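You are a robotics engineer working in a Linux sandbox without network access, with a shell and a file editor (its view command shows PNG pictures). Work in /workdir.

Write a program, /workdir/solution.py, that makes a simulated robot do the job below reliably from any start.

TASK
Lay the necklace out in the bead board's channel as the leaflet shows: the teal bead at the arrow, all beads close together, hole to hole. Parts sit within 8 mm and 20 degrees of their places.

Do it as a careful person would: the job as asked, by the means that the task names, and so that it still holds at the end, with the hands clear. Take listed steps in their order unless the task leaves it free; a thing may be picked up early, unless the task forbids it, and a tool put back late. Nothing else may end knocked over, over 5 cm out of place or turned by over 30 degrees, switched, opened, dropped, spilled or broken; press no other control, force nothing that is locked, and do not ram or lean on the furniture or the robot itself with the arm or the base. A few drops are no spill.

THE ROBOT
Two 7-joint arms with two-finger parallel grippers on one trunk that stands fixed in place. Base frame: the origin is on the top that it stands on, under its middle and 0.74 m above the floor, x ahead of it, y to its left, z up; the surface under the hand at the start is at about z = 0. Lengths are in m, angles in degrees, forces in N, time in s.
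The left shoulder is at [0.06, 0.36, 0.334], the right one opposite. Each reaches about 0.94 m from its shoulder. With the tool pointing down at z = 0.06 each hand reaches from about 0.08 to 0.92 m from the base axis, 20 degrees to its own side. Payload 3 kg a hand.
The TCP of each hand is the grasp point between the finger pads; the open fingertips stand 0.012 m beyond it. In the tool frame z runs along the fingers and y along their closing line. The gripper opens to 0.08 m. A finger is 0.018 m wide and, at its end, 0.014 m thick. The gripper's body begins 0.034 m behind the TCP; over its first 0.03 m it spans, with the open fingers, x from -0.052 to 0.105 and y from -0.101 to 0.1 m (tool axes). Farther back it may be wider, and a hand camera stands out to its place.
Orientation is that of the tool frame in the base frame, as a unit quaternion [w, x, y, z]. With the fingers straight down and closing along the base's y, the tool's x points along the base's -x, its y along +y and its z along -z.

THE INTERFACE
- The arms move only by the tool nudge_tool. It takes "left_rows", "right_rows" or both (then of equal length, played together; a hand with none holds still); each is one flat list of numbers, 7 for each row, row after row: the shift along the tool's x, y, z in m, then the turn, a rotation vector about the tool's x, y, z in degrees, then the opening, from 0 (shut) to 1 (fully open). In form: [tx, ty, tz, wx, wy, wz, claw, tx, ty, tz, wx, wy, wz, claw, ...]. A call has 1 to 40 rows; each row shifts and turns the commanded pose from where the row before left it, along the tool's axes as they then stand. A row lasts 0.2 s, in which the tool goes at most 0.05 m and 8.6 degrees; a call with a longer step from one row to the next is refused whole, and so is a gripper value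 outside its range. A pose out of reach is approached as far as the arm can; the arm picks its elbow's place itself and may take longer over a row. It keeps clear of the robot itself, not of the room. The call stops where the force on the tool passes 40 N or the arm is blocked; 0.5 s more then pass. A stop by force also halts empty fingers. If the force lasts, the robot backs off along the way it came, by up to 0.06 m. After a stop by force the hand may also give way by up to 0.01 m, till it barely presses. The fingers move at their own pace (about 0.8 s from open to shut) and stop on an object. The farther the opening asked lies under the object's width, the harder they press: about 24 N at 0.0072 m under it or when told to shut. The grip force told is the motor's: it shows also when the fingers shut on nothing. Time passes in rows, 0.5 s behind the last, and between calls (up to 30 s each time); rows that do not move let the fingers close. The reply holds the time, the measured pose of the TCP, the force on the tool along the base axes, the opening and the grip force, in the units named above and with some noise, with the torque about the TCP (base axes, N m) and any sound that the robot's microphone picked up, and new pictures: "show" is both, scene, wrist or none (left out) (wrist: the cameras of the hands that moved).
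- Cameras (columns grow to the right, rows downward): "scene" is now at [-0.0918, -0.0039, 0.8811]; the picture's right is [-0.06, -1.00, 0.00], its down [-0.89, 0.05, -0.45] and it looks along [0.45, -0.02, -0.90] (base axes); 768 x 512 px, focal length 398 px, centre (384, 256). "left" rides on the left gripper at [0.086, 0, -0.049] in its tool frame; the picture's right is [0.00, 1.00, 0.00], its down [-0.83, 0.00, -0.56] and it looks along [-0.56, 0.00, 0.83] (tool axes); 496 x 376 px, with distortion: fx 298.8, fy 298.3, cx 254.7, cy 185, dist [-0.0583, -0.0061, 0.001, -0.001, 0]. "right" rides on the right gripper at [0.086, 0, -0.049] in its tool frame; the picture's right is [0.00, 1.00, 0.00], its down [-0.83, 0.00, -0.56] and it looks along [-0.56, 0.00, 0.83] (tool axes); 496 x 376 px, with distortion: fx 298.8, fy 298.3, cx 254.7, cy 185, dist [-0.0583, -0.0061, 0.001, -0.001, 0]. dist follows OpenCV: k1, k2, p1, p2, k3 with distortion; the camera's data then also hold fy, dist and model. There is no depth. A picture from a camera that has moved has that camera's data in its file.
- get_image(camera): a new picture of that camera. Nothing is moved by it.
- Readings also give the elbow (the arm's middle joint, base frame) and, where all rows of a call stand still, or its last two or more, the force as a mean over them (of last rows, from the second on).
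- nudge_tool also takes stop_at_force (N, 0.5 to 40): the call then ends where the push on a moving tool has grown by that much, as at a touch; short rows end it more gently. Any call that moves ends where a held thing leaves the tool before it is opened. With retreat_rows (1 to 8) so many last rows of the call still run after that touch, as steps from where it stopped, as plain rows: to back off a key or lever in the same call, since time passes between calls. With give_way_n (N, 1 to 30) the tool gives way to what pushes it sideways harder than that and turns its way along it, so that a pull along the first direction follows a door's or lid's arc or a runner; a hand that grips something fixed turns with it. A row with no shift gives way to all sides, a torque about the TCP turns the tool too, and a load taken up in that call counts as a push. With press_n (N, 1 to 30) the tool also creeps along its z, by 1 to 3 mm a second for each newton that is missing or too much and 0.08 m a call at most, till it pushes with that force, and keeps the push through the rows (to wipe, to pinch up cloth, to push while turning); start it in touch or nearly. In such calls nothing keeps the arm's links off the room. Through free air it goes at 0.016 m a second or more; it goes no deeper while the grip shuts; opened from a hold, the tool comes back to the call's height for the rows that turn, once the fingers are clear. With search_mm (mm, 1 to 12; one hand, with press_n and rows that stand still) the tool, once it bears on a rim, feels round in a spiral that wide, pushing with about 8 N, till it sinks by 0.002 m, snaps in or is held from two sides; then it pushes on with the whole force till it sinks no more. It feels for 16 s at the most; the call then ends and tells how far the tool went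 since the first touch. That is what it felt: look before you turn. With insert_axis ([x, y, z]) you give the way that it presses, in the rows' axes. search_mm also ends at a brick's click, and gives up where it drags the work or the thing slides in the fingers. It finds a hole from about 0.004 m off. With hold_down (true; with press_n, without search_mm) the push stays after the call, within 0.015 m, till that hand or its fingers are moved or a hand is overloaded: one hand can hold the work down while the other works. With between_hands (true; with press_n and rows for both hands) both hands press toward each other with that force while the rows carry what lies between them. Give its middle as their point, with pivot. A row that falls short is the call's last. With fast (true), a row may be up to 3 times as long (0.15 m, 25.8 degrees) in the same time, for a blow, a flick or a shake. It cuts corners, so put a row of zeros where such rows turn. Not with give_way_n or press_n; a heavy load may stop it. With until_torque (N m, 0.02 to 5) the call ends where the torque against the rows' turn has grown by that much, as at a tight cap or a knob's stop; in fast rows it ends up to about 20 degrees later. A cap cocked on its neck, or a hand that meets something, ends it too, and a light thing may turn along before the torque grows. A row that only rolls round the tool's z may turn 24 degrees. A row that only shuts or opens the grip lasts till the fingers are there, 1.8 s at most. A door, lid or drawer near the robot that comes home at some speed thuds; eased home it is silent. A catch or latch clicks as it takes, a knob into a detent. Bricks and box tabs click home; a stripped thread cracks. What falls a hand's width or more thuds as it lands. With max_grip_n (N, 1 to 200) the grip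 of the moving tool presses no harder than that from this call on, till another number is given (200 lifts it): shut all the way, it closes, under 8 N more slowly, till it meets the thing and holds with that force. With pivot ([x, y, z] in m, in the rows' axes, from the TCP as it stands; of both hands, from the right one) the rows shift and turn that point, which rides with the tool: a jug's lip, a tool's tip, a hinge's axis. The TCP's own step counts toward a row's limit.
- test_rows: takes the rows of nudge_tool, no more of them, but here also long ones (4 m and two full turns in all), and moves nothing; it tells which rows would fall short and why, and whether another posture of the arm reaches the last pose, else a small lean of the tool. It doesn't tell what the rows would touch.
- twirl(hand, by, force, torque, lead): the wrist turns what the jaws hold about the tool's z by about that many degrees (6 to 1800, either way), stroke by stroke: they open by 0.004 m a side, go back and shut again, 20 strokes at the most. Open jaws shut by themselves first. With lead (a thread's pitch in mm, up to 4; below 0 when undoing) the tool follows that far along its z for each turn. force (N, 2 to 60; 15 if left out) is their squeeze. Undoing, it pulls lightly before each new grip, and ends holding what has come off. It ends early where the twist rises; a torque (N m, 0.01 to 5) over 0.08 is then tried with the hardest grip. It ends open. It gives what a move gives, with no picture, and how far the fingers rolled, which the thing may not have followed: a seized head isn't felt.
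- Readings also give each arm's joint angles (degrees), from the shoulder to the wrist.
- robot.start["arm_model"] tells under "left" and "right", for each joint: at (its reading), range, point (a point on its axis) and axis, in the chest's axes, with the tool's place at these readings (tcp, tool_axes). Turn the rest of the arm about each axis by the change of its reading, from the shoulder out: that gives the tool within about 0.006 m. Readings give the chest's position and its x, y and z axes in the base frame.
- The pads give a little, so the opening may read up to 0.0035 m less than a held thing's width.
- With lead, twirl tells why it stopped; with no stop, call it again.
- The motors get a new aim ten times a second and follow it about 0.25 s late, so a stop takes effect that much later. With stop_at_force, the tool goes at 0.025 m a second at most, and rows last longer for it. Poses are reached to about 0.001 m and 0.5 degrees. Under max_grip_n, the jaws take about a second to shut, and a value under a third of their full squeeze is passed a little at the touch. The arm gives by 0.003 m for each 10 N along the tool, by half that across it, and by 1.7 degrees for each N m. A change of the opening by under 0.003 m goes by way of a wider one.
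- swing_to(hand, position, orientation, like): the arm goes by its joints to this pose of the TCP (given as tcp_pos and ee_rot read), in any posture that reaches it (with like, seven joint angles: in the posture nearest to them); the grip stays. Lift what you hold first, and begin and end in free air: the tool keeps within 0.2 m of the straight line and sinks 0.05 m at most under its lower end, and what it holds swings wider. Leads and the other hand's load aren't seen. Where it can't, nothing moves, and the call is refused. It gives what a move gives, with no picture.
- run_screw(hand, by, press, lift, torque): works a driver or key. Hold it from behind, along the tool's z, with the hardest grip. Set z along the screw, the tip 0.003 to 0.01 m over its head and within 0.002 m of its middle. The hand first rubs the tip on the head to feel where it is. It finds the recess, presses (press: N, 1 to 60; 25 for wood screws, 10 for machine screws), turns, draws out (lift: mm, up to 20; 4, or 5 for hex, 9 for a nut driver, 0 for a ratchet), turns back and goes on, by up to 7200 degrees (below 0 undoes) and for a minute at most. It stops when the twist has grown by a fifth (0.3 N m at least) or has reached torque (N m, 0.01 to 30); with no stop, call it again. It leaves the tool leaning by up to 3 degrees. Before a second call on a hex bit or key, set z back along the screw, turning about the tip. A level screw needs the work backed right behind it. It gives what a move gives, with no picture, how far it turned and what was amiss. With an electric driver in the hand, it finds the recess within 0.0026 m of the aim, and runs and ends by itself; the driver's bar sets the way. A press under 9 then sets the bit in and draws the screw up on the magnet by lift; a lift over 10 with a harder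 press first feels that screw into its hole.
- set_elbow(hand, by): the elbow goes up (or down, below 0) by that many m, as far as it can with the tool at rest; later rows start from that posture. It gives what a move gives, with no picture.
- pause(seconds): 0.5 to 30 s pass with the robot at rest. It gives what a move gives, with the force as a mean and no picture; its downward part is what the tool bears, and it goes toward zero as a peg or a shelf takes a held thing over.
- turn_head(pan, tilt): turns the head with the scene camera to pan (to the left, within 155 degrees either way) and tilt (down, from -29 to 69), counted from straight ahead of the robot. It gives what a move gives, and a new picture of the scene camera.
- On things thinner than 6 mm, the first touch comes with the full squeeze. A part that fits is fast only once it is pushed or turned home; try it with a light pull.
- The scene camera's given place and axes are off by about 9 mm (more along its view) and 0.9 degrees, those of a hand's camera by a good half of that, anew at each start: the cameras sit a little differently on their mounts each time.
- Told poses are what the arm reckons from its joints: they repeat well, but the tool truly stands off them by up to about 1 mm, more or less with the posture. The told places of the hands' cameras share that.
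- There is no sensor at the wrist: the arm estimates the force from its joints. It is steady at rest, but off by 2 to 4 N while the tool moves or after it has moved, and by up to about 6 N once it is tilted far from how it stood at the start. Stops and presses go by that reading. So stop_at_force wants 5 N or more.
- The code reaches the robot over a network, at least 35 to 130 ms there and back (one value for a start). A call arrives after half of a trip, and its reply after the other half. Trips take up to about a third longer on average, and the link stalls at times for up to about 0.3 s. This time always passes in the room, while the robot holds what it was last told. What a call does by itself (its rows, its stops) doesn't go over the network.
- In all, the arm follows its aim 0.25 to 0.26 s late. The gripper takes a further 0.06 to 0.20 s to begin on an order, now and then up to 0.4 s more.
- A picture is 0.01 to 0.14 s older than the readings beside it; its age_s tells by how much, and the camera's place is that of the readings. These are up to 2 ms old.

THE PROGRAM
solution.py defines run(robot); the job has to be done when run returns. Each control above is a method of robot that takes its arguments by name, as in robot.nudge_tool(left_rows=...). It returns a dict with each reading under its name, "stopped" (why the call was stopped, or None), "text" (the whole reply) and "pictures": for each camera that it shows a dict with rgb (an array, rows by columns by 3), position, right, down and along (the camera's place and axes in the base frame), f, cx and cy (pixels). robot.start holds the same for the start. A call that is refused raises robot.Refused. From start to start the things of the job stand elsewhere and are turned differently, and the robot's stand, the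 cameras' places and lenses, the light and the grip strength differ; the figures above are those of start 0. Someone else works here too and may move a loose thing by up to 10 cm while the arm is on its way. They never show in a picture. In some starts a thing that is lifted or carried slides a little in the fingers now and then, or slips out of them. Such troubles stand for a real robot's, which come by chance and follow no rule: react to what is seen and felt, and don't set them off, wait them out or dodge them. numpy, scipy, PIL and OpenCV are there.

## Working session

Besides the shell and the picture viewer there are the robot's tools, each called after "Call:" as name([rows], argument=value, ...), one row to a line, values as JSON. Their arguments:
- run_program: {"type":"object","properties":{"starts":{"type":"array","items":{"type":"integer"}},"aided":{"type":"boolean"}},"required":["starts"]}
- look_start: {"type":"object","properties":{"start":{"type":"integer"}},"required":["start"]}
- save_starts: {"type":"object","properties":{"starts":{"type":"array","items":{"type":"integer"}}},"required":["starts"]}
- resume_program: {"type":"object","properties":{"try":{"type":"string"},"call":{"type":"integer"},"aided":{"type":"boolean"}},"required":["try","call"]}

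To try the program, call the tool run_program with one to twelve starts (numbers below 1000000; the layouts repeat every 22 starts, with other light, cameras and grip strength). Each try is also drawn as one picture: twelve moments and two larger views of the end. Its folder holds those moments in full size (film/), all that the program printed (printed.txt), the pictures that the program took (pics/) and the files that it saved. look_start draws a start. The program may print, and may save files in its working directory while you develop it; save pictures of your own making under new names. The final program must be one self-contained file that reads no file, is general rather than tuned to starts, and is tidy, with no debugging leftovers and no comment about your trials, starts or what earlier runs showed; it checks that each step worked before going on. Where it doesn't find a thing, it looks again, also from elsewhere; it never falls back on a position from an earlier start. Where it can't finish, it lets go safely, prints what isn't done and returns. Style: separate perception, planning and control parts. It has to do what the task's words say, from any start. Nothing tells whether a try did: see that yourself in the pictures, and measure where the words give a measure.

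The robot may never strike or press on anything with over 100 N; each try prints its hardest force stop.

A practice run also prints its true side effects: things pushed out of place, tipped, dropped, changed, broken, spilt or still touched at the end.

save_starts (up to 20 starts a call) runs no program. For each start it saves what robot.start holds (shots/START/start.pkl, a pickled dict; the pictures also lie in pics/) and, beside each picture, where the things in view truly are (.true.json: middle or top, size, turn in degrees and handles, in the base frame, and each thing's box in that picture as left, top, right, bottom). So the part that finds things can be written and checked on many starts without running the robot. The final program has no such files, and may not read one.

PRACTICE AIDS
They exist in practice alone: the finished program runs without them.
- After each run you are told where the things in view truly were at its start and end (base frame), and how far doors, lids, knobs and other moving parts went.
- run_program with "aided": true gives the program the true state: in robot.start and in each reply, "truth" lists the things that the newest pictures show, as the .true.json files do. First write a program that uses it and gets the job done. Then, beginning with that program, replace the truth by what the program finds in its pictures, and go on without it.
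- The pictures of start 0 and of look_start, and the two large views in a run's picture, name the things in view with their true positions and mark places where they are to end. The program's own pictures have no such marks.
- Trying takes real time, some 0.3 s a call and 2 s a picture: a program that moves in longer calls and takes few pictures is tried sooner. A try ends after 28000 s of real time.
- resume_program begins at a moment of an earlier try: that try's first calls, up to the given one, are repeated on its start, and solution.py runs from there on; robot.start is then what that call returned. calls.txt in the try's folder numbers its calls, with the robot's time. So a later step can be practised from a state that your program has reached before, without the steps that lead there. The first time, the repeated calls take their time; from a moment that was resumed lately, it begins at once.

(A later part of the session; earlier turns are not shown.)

Call:
run_program(starts=[105,108,110,114,119,120])

```text
start 105: the program ran to its end; ended at 845 s after 615 calls; force stops 0; side effects: none; picture: runs/025_start105/film.png
truly, at the start (base frame, m): bead board middle [0.291, 0.09, 0.01], turned -86.0 degrees; large teal barrel bead middle [0.252, 0.253, 0.027], turned 171.0 degrees; gold melon bead middle [0.32, 0.317, 0.019], turned -90.0 degrees; gold melon bead middle [0.32, 0.261, 0.019], turned -90.0 degrees; red barrel bead middle [0.187, 0.363, 0.012], turned 150.0 degrees; red barrel bead middle [0.179, -0.125, 0.012], turned 147.0 degrees; white melon bead middle [0.368, -0.061, 0.011], turned -96.0 degrees; white melon bead middle [0.382, -0.18, 0.02], turned -80.0 degrees; blue barrel bead middle [0.448, -0.269, 0.021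], turned -80.0 degrees; blue barrel bead middle [0.32, 0.373, 0.021], turned -90.0 degrees; orange faceted bead middle [0.37, 0.275, 0.019], turned -90.0 degrees; orange faceted bead middle [0.303, 0.508, 0.01], turned 67.0 degrees; green barrel bead middle [0.47, 0.4, 0.01], turned -97.0 degrees; green barrel bead middle [0.252, -0.169, 0.01], turned -152.0 degrees; purple faceted bead middle [0.401, -0.291, 0.018], turned -80.0 degrees; black barrel bead middle [0.372, -0.125, 0.018], turned -80.0 degrees
truly, at the end (base frame, m): bead board middle [0.291, 0.09, 0.01], turned -86.0 degrees; large teal barrel bead middle [0.219, 0.085, 0.032], turned 93.0 degrees; gold melon bead middle [0.225, 0.059, 0.027], turned -70.0 degrees; gold melon bead middle [0.221, 0.111, 0.028], turned 78.0 degrees; red barrel bead middle [0.229, 0.132, 0.03], turned 61.0 degrees; red barrel bead middle [0.236, 0.04, 0.03], turned 128.0 degrees; white melon bead middle [0.252, 0.023, 0.028], turned -36.0 degrees; white melon bead middle [0.245, 0.152, 0.028], turned 41.0 degrees; blue barrel bead middle [0.272, 0.012, 0.029], turned -24.0 degrees; blue barrel bead middle [0.263, 0.165, 0.029], turned 31.0 degrees; orange faceted bead middle [0.285, 0.173, 0.028], turned 10.0 degrees; orange faceted bead middle [0.294, 0.006, 0.028], turned 174.0 degrees; green barrel bead middle [0.306, 0.176, 0.027], turned -176.0 degrees; green barrel bead middle [0.316, 0.006, 0.027], turned -176.0 degrees; purple faceted bead middle [0.336, 0.007, 0.026], turned -176.0 degrees; purple faceted bead middle [0.327, 0.177, 0.026], turned 3.0 degrees
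The necklace is laid out.

start 108: the program ran to its end; ended at 1067 s after 805 calls; force stops 0; side effects: none; picture: runs/025_start108/film.png
truly, at the start (base frame, m): bead board middle [0.313, -0.121, 0.01], turned -88.0 degrees; large teal barrel bead middle [0.149, 0.091, 0.014], turned -179.0 degrees; gold melon bead middle [0.316, 0.119, 0.019], turned -88.0 degrees; gold melon bead middle [0.318, 0.063, 0.019], turned -88.0 degrees; red barrel bead middle [0.153, 0.199, 0.012], turned 77.0 degrees; white melon bead middle [0.451, -0.321, 0.011], turned 169.0 degrees; white melon bead middle [0.326, -0.354, 0.02], turned -88.0 degrees; blue barrel bead middle [0.463, -0.459, 0.011], turned -172.0 degrees; blue barrel bead middle [0.314, 0.175, 0.021], turned -88.0 degrees; orange faceted bead middle [0.386, 0.013, 0.011], turned 0.0 degrees; orange faceted bead middle [0.301, 0.283, 0.01], turned -95.0 degrees; green barrel bead middle [0.453, 0.189, 0.01], turned -45.0 degrees; purple faceted bead middle [0.347, -0.553, 0.009], turned -33.0 degrees; purple faceted bead middle [0.362, 0.307, 0.009], turned -115.0 degrees; black barrel bead middle [0.324, -0.298, 0.018], turned -88.0 degrees; black barrel bead middle [0.168, -0.269, 0.009], turned -122.0 degrees
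truly, at the end (base frame, m): bead board middle [0.313, -0.121, 0.01], turned -88.0 degrees; large teal barrel bead middle [0.24, -0.123, 0.032], turned -86.0 degrees; gold melon bead middle [0.246, -0.148, 0.027], turned 109.0 degrees; gold melon bead middle [0.244, -0.096, 0.027], turned -106.0 degrees; red barrel bead middle [0.253, -0.076, 0.03], turned -119.0 degrees; red barrel bead middle [0.255, -0.168, 0.03], turned -59.0 degrees; white melon bead middle [0.268, -0.058, 0.028], turned 40.0 degrees; white melon bead middle [0.271, -0.186, 0.028], turned -37.0 degrees; blue barrel bead middle [0.291, -0.198, 0.029], turned -26.0 degrees; blue barrel bead middle [0.286, -0.045, 0.029], turned 30.0 degrees; orange faceted bead middle [0.308, -0.038, 0.028], turned -168.0 degrees; orange faceted bead middle [0.313, -0.205, 0.028], turned -6.0 degrees; green barrel bead middle [0.329, -0.036, 0.027], turned -179.0 degrees; green barrel bead middle [0.335, -0.205, 0.027], turned 1.0 degrees; purple faceted bead middle [0.356, -0.205, 0.026], turned -178.0 degrees; purple faceted bead middle [0.351, -0.035, 0.026], turned 1.0 degrees
The necklace is laid out.

start 110: the program ran to its end; ended at 1029 s after 752 calls; force stops 0; side effects: none; picture: runs/025_start110/film.png
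truly, at the start (base frame, m): bead board middle [0.238, -0.074, 0.01], turned -98.0 degrees; large teal barrel bead middle [0.109, 0.111, 0.014], turned -147.0 degrees; gold melon bead middle [0.272, 0.167, 0.019], turned -89.0 degrees; gold melon bead middle [0.273, 0.111, 0.019], turned -89.0 degrees; red barrel bead middle [0.21, 0.215, 0.025], turned -63.0 degrees; red barrel bead middle [0.207, -0.356, 0.025], turned -70.0 degrees; white melon bead middle [0.401, -0.255, 0.011], turned -130.0 degrees; white melon bead middle [0.27, -0.307, 0.02], turned -90.0 degrees; blue barrel bead middle [0.383, -0.469, 0.011], turned -50.0 degrees; blue barrel bead middle [0.271, 0.223, 0.021], turned -89.0 degrees; orange faceted bead middle [0.323, 0.126, 0.019], turned -89.0 degrees; orange faceted bead middle [0.261, 0.318, 0.01], turned -122.0 degrees; green barrel bead middle [0.412, 0.287, 0.01], turned 173.0 degrees; green barrel bead middle [0.22, -0.307, 0.02], turned 56.0 degrees; purple faceted bead middle [0.314, -0.474, 0.009], turned 93.0 degrees; purple faceted bead middle [0.09, 0.229, 0.009], turned -42.0 degrees
truly, at the end (base frame, m): bead board middle [0.238, -0.074, 0.01], turned -98.0 degrees; large teal barrel bead middle [0.167, -0.064, 0.032], turned -97.0 degrees; gold melon bead middle [0.167, -0.091, 0.027], turned -81.0 degrees; gold melon bead middle [0.174, -0.039, 0.027], turned -115.0 degrees; red barrel bead middle [0.186, -0.02, 0.03], turned 51.0 degrees; red barrel bead middle [0.174, -0.111, 0.03], turned -67.0 degrees; white melon bead middle [0.204, -0.005, 0.028], turned -149.0 degrees; white melon bead middle [0.187, -0.131, 0.028], turned 132.0 degrees; blue barrel bead middle [0.204, -0.146, 0.029], turned -35.0 degrees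; blue barrel bead middle [0.225, 0.005, 0.029], turned 21.0 degrees; orange faceted bead middle [0.247, 0.009, 0.028], turned 4.0 degrees; orange faceted bead middle [0.225, -0.156, 0.028], turned -14.0 degrees; green barrel bead middle [0.268, 0.008, 0.027], turned -8.0 degrees; green barrel bead middle [0.245, -0.161, 0.027], turned -8.0 degrees; purple faceted bead middle [0.267, -0.164, 0.026], turned 172.0 degrees; black barrel bead middle [0.285, -0.166, 0.026], turned 175.0 degrees
The necklace is laid out.

start 114: the program ran to its end; ended at 934 s after 718 calls; force stops 0; side effects: none; picture: runs/025_start114/film.png
truly, at the start (base frame, m): bead board middle [0.248, -0.02, 0.01], turned -90.0 degrees; large teal barrel bead middle [0.204, 0.143, 0.027], turned 78.0 degrees; gold melon bead middle [0.27, 0.217, 0.019], turned -90.0 degrees; gold melon bead middle [0.27, 0.161, 0.019], turned -90.0 degrees; red barrel bead middle [0.123, 0.164, 0.012], turned 86.0 degrees; red barrel bead middle [0.231, -0.39, 0.024], turned -141.0 degrees; white melon bead middle [0.413, -0.197, 0.011], turned -38.0 degrees; white melon bead middle [0.27, -0.257, 0.02], turned -90.0 degrees; blue barrel bead middle [0.357, -0.387, 0.011], turned -90.0 degrees; blue barrel bead middle [0.27, 0.273, 0.021], turned -90.0 degrees; orange faceted bead middle [0.384, 0.19, 0.01], turned -43.0 degrees; orange faceted bead middle [0.273, 0.408, 0.01], turned -88.0 degrees; green barrel bead middle [0.41, 0.248, 0.01], turned 86.0 degrees; green barrel bead middle [0.089, -0.228, 0.01], turned -134.0 degrees; purple faceted bead middle [0.415, -0.43, 0.009], turned 126.0 degrees; purple faceted bead middle [0.094, 0.224, 0.009], turned 160.0 degrees
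truly, at the end (base frame, m): bead board middle [0.248, -0.02, 0.01], turned -90.0 degrees; large teal barrel bead middle [0.176, -0.02, 0.032], turned 90.0 degrees; gold melon bead middle [0.18, -0.046, 0.027], turned -73.0 degrees; gold melon bead middle [0.18, 0.006, 0.027], turned 73.0 degrees; red barrel bead middle [0.189, 0.026, 0.03], turned -122.0 degrees; red barrel bead middle [0.189, -0.066, 0.03], turned 121.0 degrees; white melon bead middle [0.204, 0.044, 0.028], turned -141.0 degrees; white melon bead middle [0.204, -0.083, 0.028], turned 138.0 degrees; blue barrel bead middle [0.223, -0.096, 0.029], turned -25.0 degrees; blue barrel bead middle [0.223, 0.056, 0.029], turned 28.0 degrees; orange faceted bead middle [0.245, 0.064, 0.028], turned 10.0 degrees; orange faceted bead middle [0.245, -0.103, 0.028], turned -10.0 degrees; green barrel bead middle [0.267, 0.066, 0.027], turned 9.0 degrees; green barrel bead middle [0.267, -0.105, 0.027], turned -180.0 degrees; purple faceted bead middle [0.288, -0.105, 0.026], turned -179.0 degrees; black barrel bead middle [0.307, -0.105, 0.026], turned -180.0 degrees
The necklace is laid out.

start 119: the program ran to its end; ended at 27 s after 28 calls; force stops 0; side effects: none; picture: runs/025_start119/film.png
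truly, at the start (base frame, m): bead board middle [0.259, -0.067, 0.01], turned -86.0 degrees; large teal barrel bead middle [0.317, 0.147, 0.026], turned 76.0 degrees; gold melon bead middle [0.378, 0.17, 0.019], turned -90.0 degrees; gold melon bead middle [0.378, 0.114, 0.019], turned -90.0 degrees; red barrel bead middle [0.315, 0.229, 0.024], turned -34.0 degrees; red barrel bead middle [0.13, -0.269, 0.012], turned -112.0 degrees; white melon bead middle [0.42, -0.213, 0.011], turned -146.0 degrees; white melon bead middle [0.364, -0.373, 0.021], turned -28.0 degrees; blue barrel bead middle [0.393, -0.455, 0.021], turned -105.0 degrees; blue barrel bead middle [0.378, 0.226, 0.021], turned -90.0 degrees; orange faceted bead middle [0.467, 0.154, 0.01], turned 104.0 degrees; orange faceted bead middle [0.404, 0.319, 0.01], turned -25.0 degrees; green barrel bead middle [0.427, 0.268, 0.019], turned -90.0 degrees; green barrel bead middle [0.11, -0.197, 0.01], turned 117.0 degrees; purple faceted bead middle [0.321, -0.51, 0.009], turned -46.0 degrees; purple faceted bead middle [0.207, 0.238, 0.009], turned -115.0 degrees
truly, at the end (base frame, m): bead board middle [0.259, -0.067, 0.01], turned -86.0 degrees; large teal barrel bead middle [0.317, 0.147, 0.026], turned 76.0 degrees; gold melon bead middle [0.378, 0.17, 0.019], turned -90.0 degrees; gold melon bead middle [0.378, 0.114, 0.019], turned -90.0 degrees; red barrel bead middle [0.315, 0.229, 0.024], turned -34.0 degrees; red barrel bead middle [0.13, -0.269, 0.012], turned -112.0 degrees; white melon bead middle [0.42, -0.213, 0.011], turned -146.0 degrees; white melon bead middle [0.364, -0.373, 0.021], turned -28.0 degrees; blue barrel bead middle [0.393, -0.455, 0.021], turned -105.0 degrees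; blue barrel bead middle [0.378, 0.226, 0.021], turned -90.0 degrees; orange faceted bead middle [0.467, 0.154, 0.01], turned 104.0 degrees; orange faceted bead middle [0.404, 0.319, 0.01], turned -25.0 degrees; green barrel bead middle [0.427, 0.268, 0.019], turned -90.0 degrees; green barrel bead middle [0.11, -0.197, 0.01], turned 117.0 degrees; purple faceted bead middle [0.321, -0.51, 0.009], turned -46.0 degrees; purple faceted bead middle [0.207, 0.238, 0.009], turned -115.0 degrees
Not done: the teal bead in the middle isn't in place; the gold bead on the right isn't in place; the gold bead on the left isn't in place; the red bead on the right isn't in place; the red bead on the left isn't in place; the white bead on the right isn't in place; the white bead on the left isn't in place; the blue bead on the right isn't in place; the blue bead on the left isn't in place; the orange bead on the right isn't in place; the orange bead on the left isn't in place; the green bead on the right isn't in place; the green bead on the left isn't in place; the purple bead on the right isn't in place; the purple bead on the left isn't in place; the black bead on the right isn't in place; the black bead on the left isn't in place; the pink bead on the right isn't in place; the pink bead on the left isn't in place; the row isn't checked: the left camera can't make out the board's scale

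start 120: the program ran to its end; ended at 924 s after 675 calls; force stops 0; side effects: none; picture: runs/025_start120/film.png
truly, at the start (base frame, m): bead board middle [0.31, -0.126, 0.01], turned -87.0 degrees; large teal barrel bead middle [0.181, 0.078, 0.014], turned -109.0 degrees; gold melon bead middle [0.32, 0.117, 0.019], turned -90.0 degrees; gold melon bead middle [0.32, 0.074, 0.02], turned 5.0 degrees; red barrel bead middle [0.143, 0.146, 0.012], turned -110.0 degrees; white melon bead middle [0.416, -0.3, 0.011], turned -30.0 degrees; white melon bead middle [0.32, -0.357, 0.02], turned -90.0 degrees; blue barrel bead middle [0.444, -0.514, 0.011], turned -38.0 degrees; blue barrel bead middle [0.32, 0.173, 0.021], turned -90.0 degrees; orange faceted bead middle [0.37, 0.075, 0.019], turned -90.0 degrees; orange faceted bead middle [0.32, 0.246, 0.02], turned -26.0 degrees; green barrel bead middle [0.506, 0.122, 0.01], turned 153.0 degrees; purple faceted bead middle [0.172, 0.203, 0.009], turned -119.0 degrees; pink barrel bead middle [0.52, -0.391, 0.008], turned -147.0 degrees; leaflet middle [0.556, -0.123, 0.133], turned -88.0 degrees; pack of beading wire middle [0.665, -0.55, 0.04], turned -87.0 degrees
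truly, at the end (base frame, m): bead board middle [0.31, -0.126, 0.01], turned -87.0 degrees; large teal barrel bead middle [0.238, -0.129, 0.032], turned -88.0 degrees; gold melon bead middle [0.243, -0.155, 0.027], turned 110.0 degrees; gold melon bead middle [0.241, -0.103, 0.027], turned -104.0 degrees; red barrel bead middle [0.249, -0.082, 0.03], turned 60.0 degrees; red barrel bead middle [0.253, -0.174, 0.03], turned -57.0 degrees; white melon bead middle [0.263, -0.064, 0.028], turned 48.0 degrees; white melon bead middle [0.27, -0.192, 0.028], turned 144.0 degrees; blue barrel bead middle [0.29, -0.203, 0.029], turned -26.0 degrees; blue barrel bead middle [0.282, -0.051, 0.029], turned 31.0 degrees; orange faceted bead middle [0.304, -0.042, 0.028], turned 13.0 degrees; orange faceted bead middle [0.312, -0.209, 0.028], turned -5.0 degrees; green barrel bead middle [0.325, -0.04, 0.027], turned -177.0 degrees; green barrel bead middle [0.335, -0.209, 0.027], turned 9.0 degrees; purple faceted bead middle [0.355, -0.208, 0.026], turned 3.0 degrees; purple faceted bead middle [0.345, -0.039, 0.027], turned -4.0 degrees
The necklace is laid out.
```

```bash
cd /workdir; ls runs/025_start119 runs/025_start119/pics; cat runs/025_start119/calls.txt | cut -c1-220; ls src; wc -l src/*
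```

```text
runs/025_start119:
calls.txt
film
film.png
pics
printed.txt
solution.py

runs/025_start119/pics:
000_left.json
000_left.png
000_right.json
000_right.png
000_scene.json
000_scene.png
003_scene.json
003_scene.png
006_scene.json
006_scene.png
007_scene.json
007_scene.png
008_scene.json
008_scene.png
011_scene.json
011_scene.png
012_scene.json
012_scene.png
013_scene.json
013_scene.png
016_scene.json
016_scene.png
017_scene.json
017_scene.png
018_scene.json
018_scene.png
021_scene.json
021_scene.png
022_scene.json
022_scene.png
023_scene.json
023_scene.png
1 0.1 s test_rows
2 0.8 s nudge_tool
3 0.9 s get_image
4 1.2 s test_rows
5 3.6 s nudge_tool
6 4.7 s get_image
7 6.1 s get_image
8 7.5 s get_image
9 7.8 s test_rows
10 8.6 s nudge_tool
11 9.6 s get_image
12 10.9 s get_image
13 12.3 s get_image
14 12.7 s test_rows
15 13.5 s nudge_tool
16 14.6 s get_image
17 16.0 s get_image
18 17.5 s get_image
19 17.9 s test_rows
20 18.6 s nudge_tool
21 19.8 s get_image
22 21.1 s get_image
23 22.6 s get_image
24 23.0 s test_rows
25 23.8 s nudge_tool
26 24.0 s test_rows
27 25.2 s nudge_tool
28 27.5 s swing_to
00_head.py
10_geom.py
15_bench.py
20_view.py
30_board.py
35_furniture.py
40_fit.py
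45_spot.py
50_routes.py
55_moves.py
70_control.py
80_job.py
   65 src/00_head.py
  113 src/10_geom.py
  156 src/15_bench.py
  138 src/20_view.py
  158 src/30_board.py
   39 src/35_furniture.py
  205 src/40_fit.py
   78 src/45_spot.py
  132 src/50_routes.py
  299 src/55_moves.py
  164 src/70_control.py
  320 src/80_job.py
 1867 total
```

View /workdir/runs/025_start119/film.png

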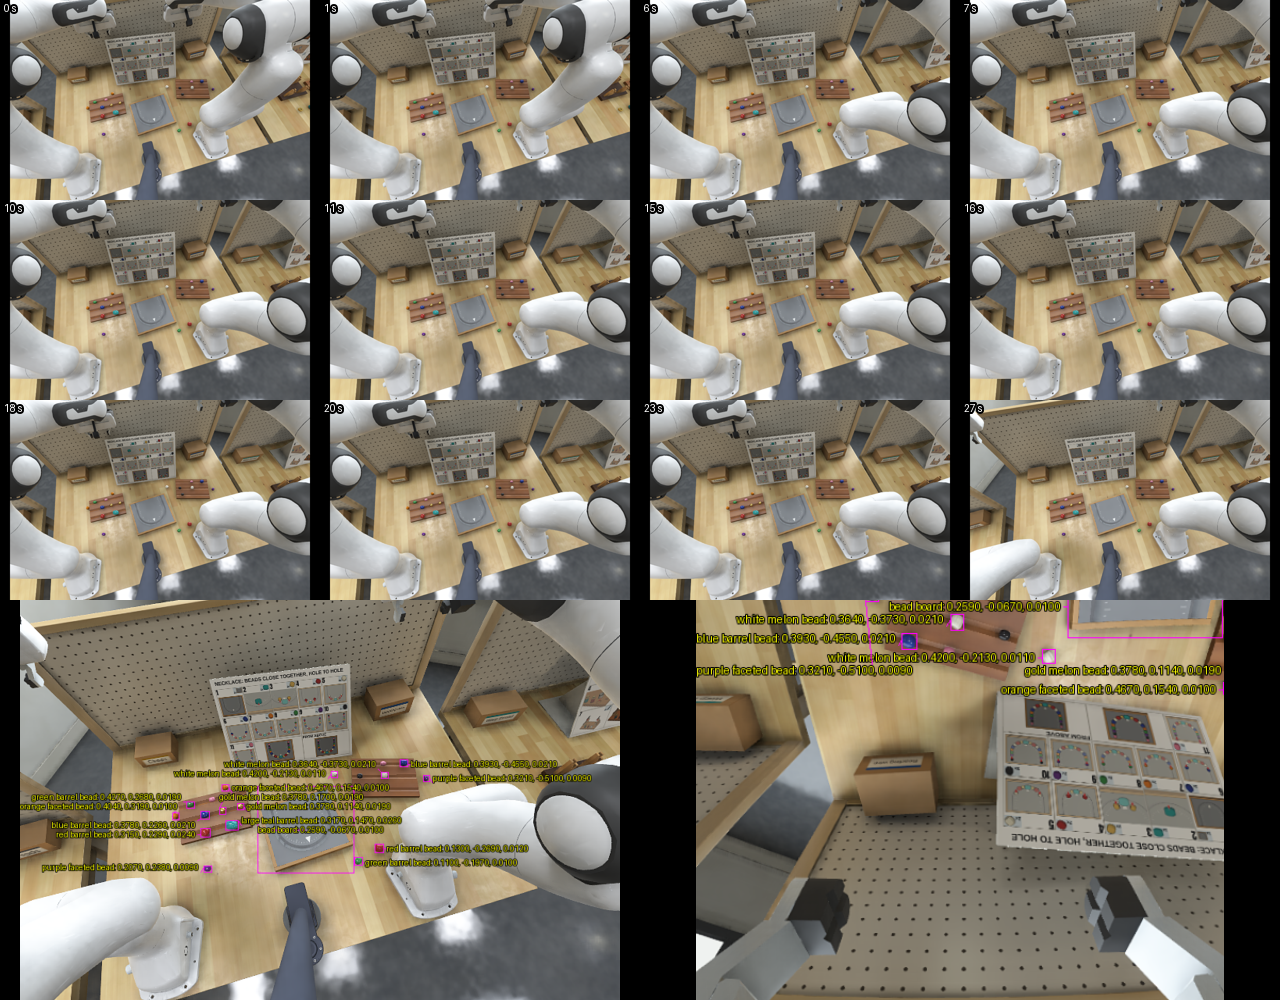

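```bash
cd /workdir; cat src/80_job.py
```

```text
# =============================================================================
# The job
# =============================================================================

ROUNDS, TRIES, STEPS, SURVEY_TRIES = 4, 9, 110, 4
SURE_MARGIN = 0.04


class GiveUp(Exception):
    """There is no point in trying any longer."""


class Job:
    def __init__(self, robot):
        self.robot = robot
        self.arms = {side: Arm(robot, side) for side in SIDES}
        self.arm = self.arms["left"]
        self.bench = Bench()
        self.load = None            # the bead last taken, and its move
        self.tries = Counter()      # for each slot, in this round
        self.steps = 0              # in all
        self.shoved = []            # where trays have been pushed; each may be pushed once
        self.up_to_date = False     # whether nothing has gone wrong since the last survey

    def use(self, side):
        """Put this side's arm to work, with the other one out of its way."""
        for arm in self.arms.values():
            if arm.side != side or arm.contorted:
                arm.rest(self.bench)
        self.arm = self.arms[side]
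        self.arm.raise_elbow(55)
        return self.arm

    # ---- Getting to know the bench ------------------------------------------

    def first_views(self):
        """Views of the bench, from one place after another."""
        yield View(self.robot.get_image(camera="scene")["pictures"]["scene"], Camera())
        for side in SIDES:
            yield from self.use(side).views_from(self.bench, survey_poses(self.bench, side))

    def orient(self):
        """Find the board and the leaflet roughly."""
        for view in self.first_views():
            if board := spot_board(view):
                learn_cast(view, board)
                self.bench.board, self.bench.leaflet = board, spot_leaflet([view], board)
                return
        raise NoWay("the bead board isn't to be seen")

    def calibrate(self, side):
        """Learn a hand camera's mount and cast from the board."""
        for twist in (0, 30, -30):
            views = list(self.use(side).views_from(self.bench, calibration_poses(side, self.bench.board, twist)))
            if board := len(views) > 2 and learn_mount(views, self.bench.board):
                learn_cast(views[0], board)
                self.bench.board, self.arm.camera.calibrated = board, True
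                say("calibrated", side, board.origin, board.yaw, self.arm.camera.mount)
                return
            self.orient()
        raise Trouble("the %s camera can't make out the board's scale" % side)

    def survey(self):
        """Find the board, the trays, the leaflet and the beads anew."""
        bench, views = self.bench, []
        if not bench.board:
            self.orient()
        for arm in self.arms.values():
            if not arm.camera.calibrated:
                self.calibrate(arm.side)
        for side in sorted(SIDES, key=lambda side: side != self.arm.side):
            views += self.use(side).views_from(bench, survey_poses(bench, side))
        bench.set_board(find_board(views, bench.board) or self.overlook_board())
        bench.trays, bench.leaflet = spot_trays(views), spot_leaflet(views, bench.board) or bench.leaflet
        placed = [bead for bead in bench.beads if bead.slot and is_seated(bench.board, bead.slot, bead, lenient=True)]
        seen = [found for view in views for found in sightings(view, bench)]
        bench.beads = reconcile(placed, spot_beads(seen))
        for side, point in search_points():
            if len(bench.beads) < len(SLOTS):
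                view = self.use(side).look_from(bench, overview_poses(bench, side, point), FULL_OPENING)
                seen += sightings(view, bench) if view else []
                bench.beads = reconcile(placed, spot_beads(seen))
        say("survey", len(bench.beads), len(placed), bench.board.origin, bench.board.yaw, bench.leaflet, len(bench.trays))

    def overlook_board(self, held=None):
        """The board's frame, from a look at the whole of it."""
        arm, bench = self.arm, self.bench
        view = arm.look_from(bench, overview_poses(bench, arm.side, bench.board.origin), held=held)
        if board := view and find_board([view], bench.board):
            return board
        raise Trouble("the bead board isn't where it was")

    def inspect(self, bead, slot, likely_axis=None):
        """Look at a bead from close by until its place and its axis are sure."""
        views = []
        while len(views) < 4:
            views.append(self.look_closely(bead, slot, views))
            fit = fit_bead(views, bead.kind, bead.centre, 0.009, likely_axis)
            note("inspect", bead, fit, views)
            if not fit.seen:
                self.bench.beads.remove(bead)
                raise Trouble("a %s bead isn't where it was" % bead.kind.name)
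            bead.centre, bead.axis = fit.centre, fit.axis
            if len(views) > 1 and fit.margin > SURE_MARGIN:
                break

    def look_closely(self, bead, slot, earlier):
        def effort(side):
            return (upright_strain(side, bead.centre) + 0.5 * upright_strain(side, slot.centre(self.bench.board))
                    + (3.0 if bead.slot else 0.4) * (side != self.arm.side))

        for side in sorted(SIDES, key=effort):
            if next(viewpoints(self.bench, side, bead, self.arms[side].aim, earlier), None):
                arm = self.use(side)
                poses = viewpoints(self.bench, side, bead, arm.aim, earlier)
                if view := arm.look_from(self.bench, poses, LOOK_OPENING):
                    return view
        raise NoWay("no hand gets a look at a %s bead" % bead.kind.name)

    # ---- Moving one bead ------------------------------------------------------

    def choose_move(self, bead, slot):
        """The best move that an arm can make from end to end, or None."""
        for move in plan_moves(self.bench, bead, slot, self.arm.side, daring=self.tries[slot] >= 4):
            arm, over_bead = self.use(move.side), shifted(move.grasp, UP * HOVER)
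            there = next(routes(self.bench, move.side, arm.aim, over_bead, move.opening), None)
            onward = next(routes(self.bench, move.side, over_bead, shifted(move.release, UP * HOVER),
                                 move.grip.width, bead), None)
            if there and onward and arm.can_follow([*there, move.grasp, *onward, move.release]):
                return move
            say("  refused", move_text(move), bool(there), bool(onward), self.robot.reply["text"][:130] if there and onward else "")
        return None

    def mishap(self, pose, what):
        """Remember to keep away from a pose at which a step failed."""
        self.bench.mishaps.append(pose)
        return Trouble(what)

    def pick(self, bead, move):
        arm = self.arm
        view = arm.look_from(self.bench, [shifted(move.grasp, UP * HOVER)], move.opening)
        if not view:
            raise self.mishap(move.grasp, "the %s arm finds no way to a %s bead" % (arm.side, bead.kind.name))
        fit = fit_bead([view], bead.kind, bead.centre, 0.005, bead.axis)
        note("hover", bead, fit, [view])
        if not fit.seen or np.linalg.norm(fit.centre - bead.centre) > 0.003:
            raise self.mishap(move.grasp, "a %s bead has moved" % bead.kind.name)
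        if not arm.creep([shifted(move.grasp, (fit.centre - bead.centre) / 2)]):
            raise self.mishap(move.grasp, "the fingers met something beside a %s bead" % bead.kind.name)
        arm.set_opening(0.0)
        say("  shut %.1f" % ((arm.opening + PAD_GIVE - move.grip.width) * 1e3), (arm.pose.p - move.grasp.p) * 1000)
        if abs(arm.opening + PAD_GIVE - move.grip.width) > (0.003 if move.slot else 0.005):
            arm.release()
            raise self.mishap(move.grasp, "the fingers missed a %s bead" % bead.kind.name)
        bead.slot, self.load = None, (bead, move)
        arm.lift()

    def put(self, bead, move):
        """Set the held bead down: on the mat instead of in its slot if it has slid in the fingers."""
        arm, bench = self.arm, self.bench
        view = arm.look_from(bench, [shifted(move.release, UP * HOVER)], held=bead)
        if not view:
            raise self.mishap(move.release, "the %s arm finds no way to the board" % arm.side)
        board = refit_board(view, bench.board)
        say("  board", board and (board.origin - bench.board.origin) * 1000, board and round(board.yaw - bench.board.yaw, 2))
        if not board:
            board = self.overlook_board(bead)
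            if np.linalg.norm(board.origin - bench.board.origin) > 0.003 or not arm.travel(bench, view.tool, held=bead):
                raise Trouble("the bead board has moved")
        bench.set_board(board)
        note_held(bead, move, view)
        if move.slot and has_slid(view, bead.kind, move.grip):
            bench.mishaps.append(move.grasp)
            release = next(mat_releases(bench, arm.side, bead, move.grip, move.slot), move.grasp)
            return self.put(bead, move._replace(release=release, slot=None))
        if not arm.creep(seating(bench, move) if move.slot else [move.release]) and move.slot or not arm.holding:
            raise self.mishap(move.release, "a %s bead didn't get down to the board" % bead.kind.name)
        bead.centre = arm.pose.p + arm.pose.R @ move.grip.hold - UP * RELEASE_HEIGHT
        bead.axis = arm.pose.R @ move.grip.axis
        arm.release()
        if move.slot:
            self.check(bead, move.slot, arm.look(), lenient=self.tries[move.slot] > TRIES / 2)

    def check(self, bead, slot, view, lenient):
        """Count the bead as placed if it is seen to lie in its slot."""
        board = self.bench.board
        fit = fit_bead([view], bead.kind, slot.centre(board), 0.006, slot.direction(board))
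        note("check", bead, fit, [view], slot, self.bench)
        bead.slot = slot
        if fit.seen and is_seated(board, slot, fit, lenient):
            bead.centre, bead.axis = fit.centre, fit.axis
            return
        self.inspect(bead, slot, slot.direction(board))
        if not is_seated(board, slot, bead, lenient):
            bead.slot = None

    def let_go(self):
        """Set a held bead back where it was taken, or else on whatever is under it, and take the hand up."""
        arm = self.arm
        if arm.holding:
            bead, move = self.load
            if arm.travel(self.bench, shifted(move.grasp, UP * HOVER), held=bead):
                arm.creep([move.grasp])
            else:
                arm.creep([shifted(arm.aim, UP * (bead.kind.radius - arm.aim.p[2]))])
        if arm.claw == 0:
            arm.release()
        arm.rise(CARRY_HEIGHT)

    def make_room(self, bead):
        """Push a tray that hems a bead in a little aside.  False if there is none to push."""
        for tray in self.bench.trays:
            if all(np.linalg.norm(tray.origin - place) > 0.12 for place in self.shoved):
                for side, first, last in shoves(self.bench, tray, bead):
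                    arm, above = self.use(side), shifted(first, UP * HOVER)
                    if arm.travel(self.bench, above, FULL_OPENING) and arm.can_follow([first, last]):
                        self.shoved.append(tray.origin)
                        say("SHOVE", side, first.p, last.p)
                        arm.creep([first, last, first])
                        arm.lift()
                        self.survey()
                        return True
        return False

    # ---- The necklace -----------------------------------------------------------

    def advance(self, slot):
        """Make one move towards filling the slot."""
        bench = self.bench
        if neighbour := cramping(bench, slot):
            neighbour.slot = None
        for wanted in candidates(bench, slot):
            for bead in in_the_way(bench, slot, wanted)[:1] or [wanted, *hemming_in(bench, wanted)]:
                self.inspect(bead, slot)
                if bead.kind is slot.kind and is_seated(bench.board, slot, bead, lenient=False):
                    bead.slot = slot
                    return
                if move := self.choose_move(bead, slot):
                    note_move(slot, move)
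                    self.pick(bead, move)
                    self.put(bead, move)
                    return
        if not any(self.make_room(bead) for bead in candidates(bench, slot)):
            raise NoWay("no %s bead is to be had" % slot.kind.name)

    def review(self):
        """Look at every placed bead again; one that has been disturbed counts as loose."""
        for slot in ROW:
            if bead := self.bench.bead_in(slot):
                view = self.look_closely(bead, slot, [])
                self.bench.set_board(refit_board(view, self.bench.board) or self.overlook_board())
                self.check(bead, slot, view, lenient=True)

    def start_afresh(self):
        """Free the hand and survey the bench."""
        for tries_left in reversed(range(SURVEY_TRIES)):
            try:
                self.let_go()
                return self.survey()
            except (Trouble, self.robot.Refused) as trouble:
                say("TROUBLE", repr(trouble))
                if not tries_left:
                    raise GiveUp(trouble) from trouble

    def attempt(self, step, *arguments):
        """Run a step, starting afresh if the last one failed.  Returns its trouble, if any."""
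        self.steps += 1
        if self.steps > STEPS:
            raise GiveUp("too many steps came to nothing")
        if not self.up_to_date:
            self.start_afresh()
        try:
            step(*arguments)
        except (Trouble, self.robot.Refused) as trouble:
            say("TROUBLE", repr(trouble))
            self.up_to_date = False
            return trouble
        self.up_to_date = True
        return None

    def fill_slots(self):
        """Fill the empty slots in the leaflet's order, passing over one that has had its tries."""
        self.tries = Counter()
        while slots := [slot for slot in self.bench.empty_slots() if self.tries[slot] < TRIES]:
            trouble = self.attempt(self.advance, slots[0])
            self.tries[slots[0]] += 4 if isinstance(trouble, NoWay) else 1

    def lay_out(self):
        """Fill the slots until a review finds all beads in place.  Returns what isn't done."""
        try:
            for _ in range(ROUNDS):
                self.fill_slots()
                say("REVIEW")
                trouble = self.attempt(self.review)
                if not trouble and not self.bench.empty_slots():
                    break
        except GiveUp as reason:
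            trouble = reason
        undone = ["%s isn't in place" % slot.name for slot in self.bench.empty_slots()]
        return undone + (["the row isn't checked: %s" % trouble] if trouble else [])

    def withdraw(self):
        """Take both hands clear.  Returns what isn't done."""
        undone = []
        for arm in sorted(self.arms.values(), key=lambda arm: arm is not self.arm):
            try:
                if arm is self.arm:
                    self.let_go()
                arm.rest(self.bench)
            except (Trouble, self.robot.Refused) as trouble:
                undone.append("the %s hand isn't clear: %s" % (arm.side, trouble))
        return undone


def run(robot):
    job = Job(robot)
    undone = job.lay_out() + job.withdraw()
    print("Not done: " + "; ".join(undone) if undone else "The necklace is laid out.")
```

```bash
cd /workdir; cat src/70_control.py src/00_head.py
```

```text
# =============================================================================
# Control
# =============================================================================

HOVER, PAD_GIVE = 0.04, 0.0013


class Trouble(Exception):
    """A step didn't work: an arm didn't get where it was to go, or a thing isn't where it was."""


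class NoWay(Trouble):
    """There is nothing to try for a step."""


class Arm:
    """One arm: moves that are checked on arrival, the fingers and the hand's camera."""

    def __init__(self, robot, side):
        self.robot, self.side, self.camera = robot, side, Camera()
        self.readings = robot.start
        self.aim = self.pose
        self.claw = 1.0
        self.resting = False

    @property
    def pose(self):
        w, x, y, z = self.readings[self.side + "_ee_rot"]
        place = np.array(self.readings[self.side + "_tcp_pos"], float)
        return Pose(place, Rotation.from_quat([x, y, z, w]).as_matrix())

    @property
    def opening(self):
        return self.readings[self.side + "_opening"]

    @property
    def holding(self):
        return self.claw == 0 and self.opening > 0.008

    @property
    def swivel(self):
        """How far the upper arm is turned about its length."""
        return abs(self.readings[self.side + "_joint angles"][2])

    @property
    def contorted(self):
        return self.swivel > 90 or abs(self.readings[self.side + "_joint angles"][4]) > 110

    def look(self):
        picture = self.robot.get_image(camera=self.side)["pictures"][self.side]
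        return View(picture, self.camera, self.pose, self.opening)

    def _rows(self, steps):
        return {self.side + "_rows": np.column_stack([steps, np.full(len(steps), self.claw)]).ravel().tolist()}

    def can_follow(self, waypoints):
        path = sweep(self.side, [self.aim, *waypoints])
        path = path.pick(np.unique(np.linspace(0, len(path.p) - 1, 41).round().astype(int)))
        try:
            return "every row is in reach" in self.robot.test_rows(**self._rows(steps_between(path)))["text"]
        except self.robot.Refused:
            return False

    def follow(self, waypoints, step=0.04, **options):
        """Go through the waypoints; raises Trouble unless the tool arrives."""
        self.resting = False
        path = sweep(self.side, [self.aim, *waypoints], step)
        for first in range(0, len(path.p) - 1, 40):
            part = path.pick(np.s_[first:first + 41])
            self.readings = self.robot.nudge_tool(**self._rows(steps_between(part)), **options)
            self._arrive(part.pick(-1))

    def creep(self, waypoints):
        """Go slowly through the waypoints, stopping at a touch.  False if that ends short of the last one."""
        try:
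            self.follow(waypoints, 0.004, stop_at_force=14)
        except Trouble:
            return np.linalg.norm(self.pose.p - waypoints[-1].p) < 0.002
        return True

    def rise(self, height):
        """Go up to a height: straight, or else slanting away from the nearer shoulder."""
        away = level(heading(self.aim.p - SHOULDERS["left" if self.aim.p[1] > 0 else "right"]))
        for slant in (0.0, 0.5, 1.5, -0.5):
            goal = shifted(self.aim, (UP + slant * away) * max(height - self.aim.p[2], 0.0))
            if self.can_follow([goal]):
                return self.follow([goal], 0.012)
        raise Trouble("the %s arm is stuck" % self.side)

    def lift(self):
        self.rise(self.aim.p[2] + HOVER)

    def release(self):
        """Open the fingers a little and take them up."""
        self.set_opening(self.opening + PAD_GIVE + 2 * RELEASE_GAP)
        self.lift()

    def raise_elbow(self, swivel):
        """Bring the elbow back up if it has wandered by more than this."""
        for _ in range(2):
            if swivel < self.swivel and not self.contorted:
                self.readings = self.robot.set_elbow(hand=self.side, by=0.3)

    def _arrive(self, goal):
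        """Keep track of the commanded pose, from which the next rows count."""
        miss, twist = self.pose.p - goal.p, turn_between(goal.R, self.pose.R)
        if self.readings["stopped"] or np.linalg.norm(miss) > 0.006 or np.linalg.norm(twist) > 3:
            self.aim = self.pose
            raise Trouble(self.readings["stopped"] or "the %s arm fell short" % self.side)
        self.aim = Pose(goal.p + 0.4 * miss, goal.R @ turn(0.4 * twist))

    def set_opening(self, opening):
        self.claw = min(opening / FULL_OPENING, 1.0)
        self.readings = self.robot.nudge_tool(**self._rows(np.zeros((1, 6))))

    def travel(self, bench, goal, opening=None, held=None):
        """Go to the goal over everything on the bench, setting the fingers meanwhile.  False if there is no way."""
        widest = max(self.opening, opening or 0.0)
        for route in islice(routes(bench, self.side, self.aim, goal, widest, held), 3):
            if self.can_follow(route):
                self.claw = min(opening / FULL_OPENING, 1.0) if opening else self.claw
                self.follow(route, 0.02 if held else 0.04)
                return True
        return False

    def look_from(self, bench, poses, opening=None, held=None):
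        """A view from the first of the poses that can be reached, or None."""
        return next((self.look() for pose in islice(poses, 6) if self.travel(bench, pose, opening, held)), None)

    def views_from(self, bench, poses):
        """A view from each of the poses that has room and can be reached."""
        for pose in poses:
            room = hand_room(bench, pose.pick(np.newaxis), FULL_OPENING, FULL_OPENING)[0]
            if room > 0 and self.travel(bench, pose, FULL_OPENING):
                yield self.look()

    def rest(self, bench):
        """Go up out of the way, into a plain posture."""
        if self.resting:
            return
        goal = rest_pose(self.side)
        if not self.travel(bench, goal):
            self._back_out()
        if self.contorted or np.linalg.norm(self.pose.p - goal.p) > 0.01:
            x, y, z, w = Rotation.from_matrix(goal.R).as_quat().tolist()
            try:
                self.readings = self.robot.swing_to(hand=self.side, position=goal.p.tolist(),
                                                    orientation=[w, x, y, z], like=REST_JOINTS)
            except self.robot.Refused as refusal:
                raise Trouble(str(refusal)) from refusal
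            self._arrive(goal)
        self.raise_elbow(20)
        self.resting = True

    def _back_out(self):
        """Get the tool high above the bench, stretching a tightly folded arm first."""
        values = to_polar(self.side, raised(self.aim, CARRY_HEIGHT))
        stretched = from_polar(self.side, [max(values[0], 0.37), *values[1:]])
        for route in ([raised(self.aim, 0.36)], [stretched, raised(stretched, 0.36)], [raised(self.aim, 0.2)]):
            if self.can_follow(route):
                return self.follow(route)
        raise Trouble("the %s arm is stuck" % self.side)
"""Lay the leaflet's necklace out in the bead board's channel.

The parts, in order: the job's data, geometry, perception, planning, control
and the job itself.  Lengths are in m and angles in degrees unless noted.
"""
from collections import Counter, namedtuple
from dataclasses import dataclass, field
from functools import lru_cache
from heapq import heappop, heappush, merge
from itertools import islice

import cv2
import numpy as np
from scipy.optimize import least_squares
from scipy.spatial.transform import Rotation

# =============================================================================
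# The job's data
# =============================================================================

# half: half the length along the hole; radius: at the waist; face: radius of the flat ends;
# place: arc length from the arrow, as the leaflet shows it; ribs: how plainly lines run
# along it; tone: its brightness beside the bench, its redness and its yellowness.
Kind = namedtuple("Kind", "name half radius face place ribs tone")
KINDS = [
    Kind("teal", 0.0160, 0.0140, 0.0087, 0.0, 0.1, (-0.25, -0.82, -0.38)),
    Kind("gold", 0.0085, 0.0100, 0.0062, 0.0266, 0.5, (0.03, 0.14, 0.62)),
    Kind("red", 0.0120, 0.0120, 0.0074, 0.0491, 0.1, (-0.55, 0.94, 0.56)),
    Kind("white", 0.0095, 0.0105, 0.0065, 0.0726, 0.5, (0.32, 0.04, 0.11)),
    Kind("blue", 0.0115, 0.0110, 0.0068, 0.0956, 0.1, (-0.55, -0.18, -0.72)),
    Kind("orange", 0.0095, 0.0100, 0.0062, 0.1186, 0.2, (-0.32, 0.48, 1.23)),
    Kind("green", 0.0105, 0.0095, 0.0059, 0.1403, 0.1, (-0.43, -0.55, 0.26)),
    Kind("purple", 0.0090, 0.0090, 0.0056, 0.1612, 0.2, (-0.45, 0.51, -0.40)),
    Kind("black", 0.0090, 0.0085, 0.0053, 0.1803, 0.1, (-0.93, 0.05, 0.04)),
    Kind("pink", 0.0090, 0.0080, 0.0050, 0.1993, 0.1, (0.0, 0.46, 0.10)),
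]
HOLE_RADIUS = 0.0017

# The bead board, in its own frame: the arrow points along -y.
BOARD_HALF = np.array([0.122, 0.1075])
MAT_HALF = np.array([0.112, 0.0975])
MAT_HEIGHT, BOARD_RIDGE = 0.020, 0.001
BEND_RADIUS, BEND_CENTRE = 0.085, 0.0125
CHANNEL_DEPTH, SEAT_SLOPE = 0.0035, 1.12    # a bead's middle is SEAT_SLOPE radii above the channel's bottom
ARROW = np.array([[0.0, -0.060], [0.008, -0.0395], [-0.008, -0.0395]])

TRAY_HALF, TRAY_HEIGHT = np.array([0.11, 0.075]), 0.013
LEAFLET_HALF_WIDTH, LEAFLET_HEIGHT, LEAFLET_RUN = 0.21, 0.275, 0.158
BACK_HALF = 0.40    # where the part of the bench begins in which the leaflet stands

# Where the hands don't go: the stores at the back of the bench, its back wall, and those of the benches beside it.
BACK_ROW, BACK_ROW_HEIGHT, BACK_WALL, SIDE_WALL_START = 0.60, 0.12, 0.73, 0.41
BENCH_HALF_WIDTH = 0.61

# The hand, in the tool frame.
CAMERA_MOUNT = np.array([0.086, 0.0, -0.049])
CAMERA_SIGHT = np.array([-0.56, 0.0, 0.83])
FINGER_TIP, FINGER_HALF_WIDTH, FINGER_THICKNESS, FULL_OPENING = 0.012, 0.009, 0.014, 0.08

# The arms.  Twist is the tool's yaw, counted from "camera towards the shoulder".
SIDES = {"left": 1, "right": -1}
SHOULDERS = {side: np.array([0.06, 0.36 * sign, 0.334]) for side, sign in SIDES.items()}
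MID_TWIST, TWIST_RANGE = {"left": -45.0, "right": 45.0}, 150.0
WRIST_BACK, WRIST_OFFSET, WRIST_NEAREST, WRIST_FARTHEST = 0.207, 0.088, 0.24, 0.70
REST_JOINTS = [0.0, -38.0, 0.0, 120.0, 0.0, 98.0, 0.0]
```

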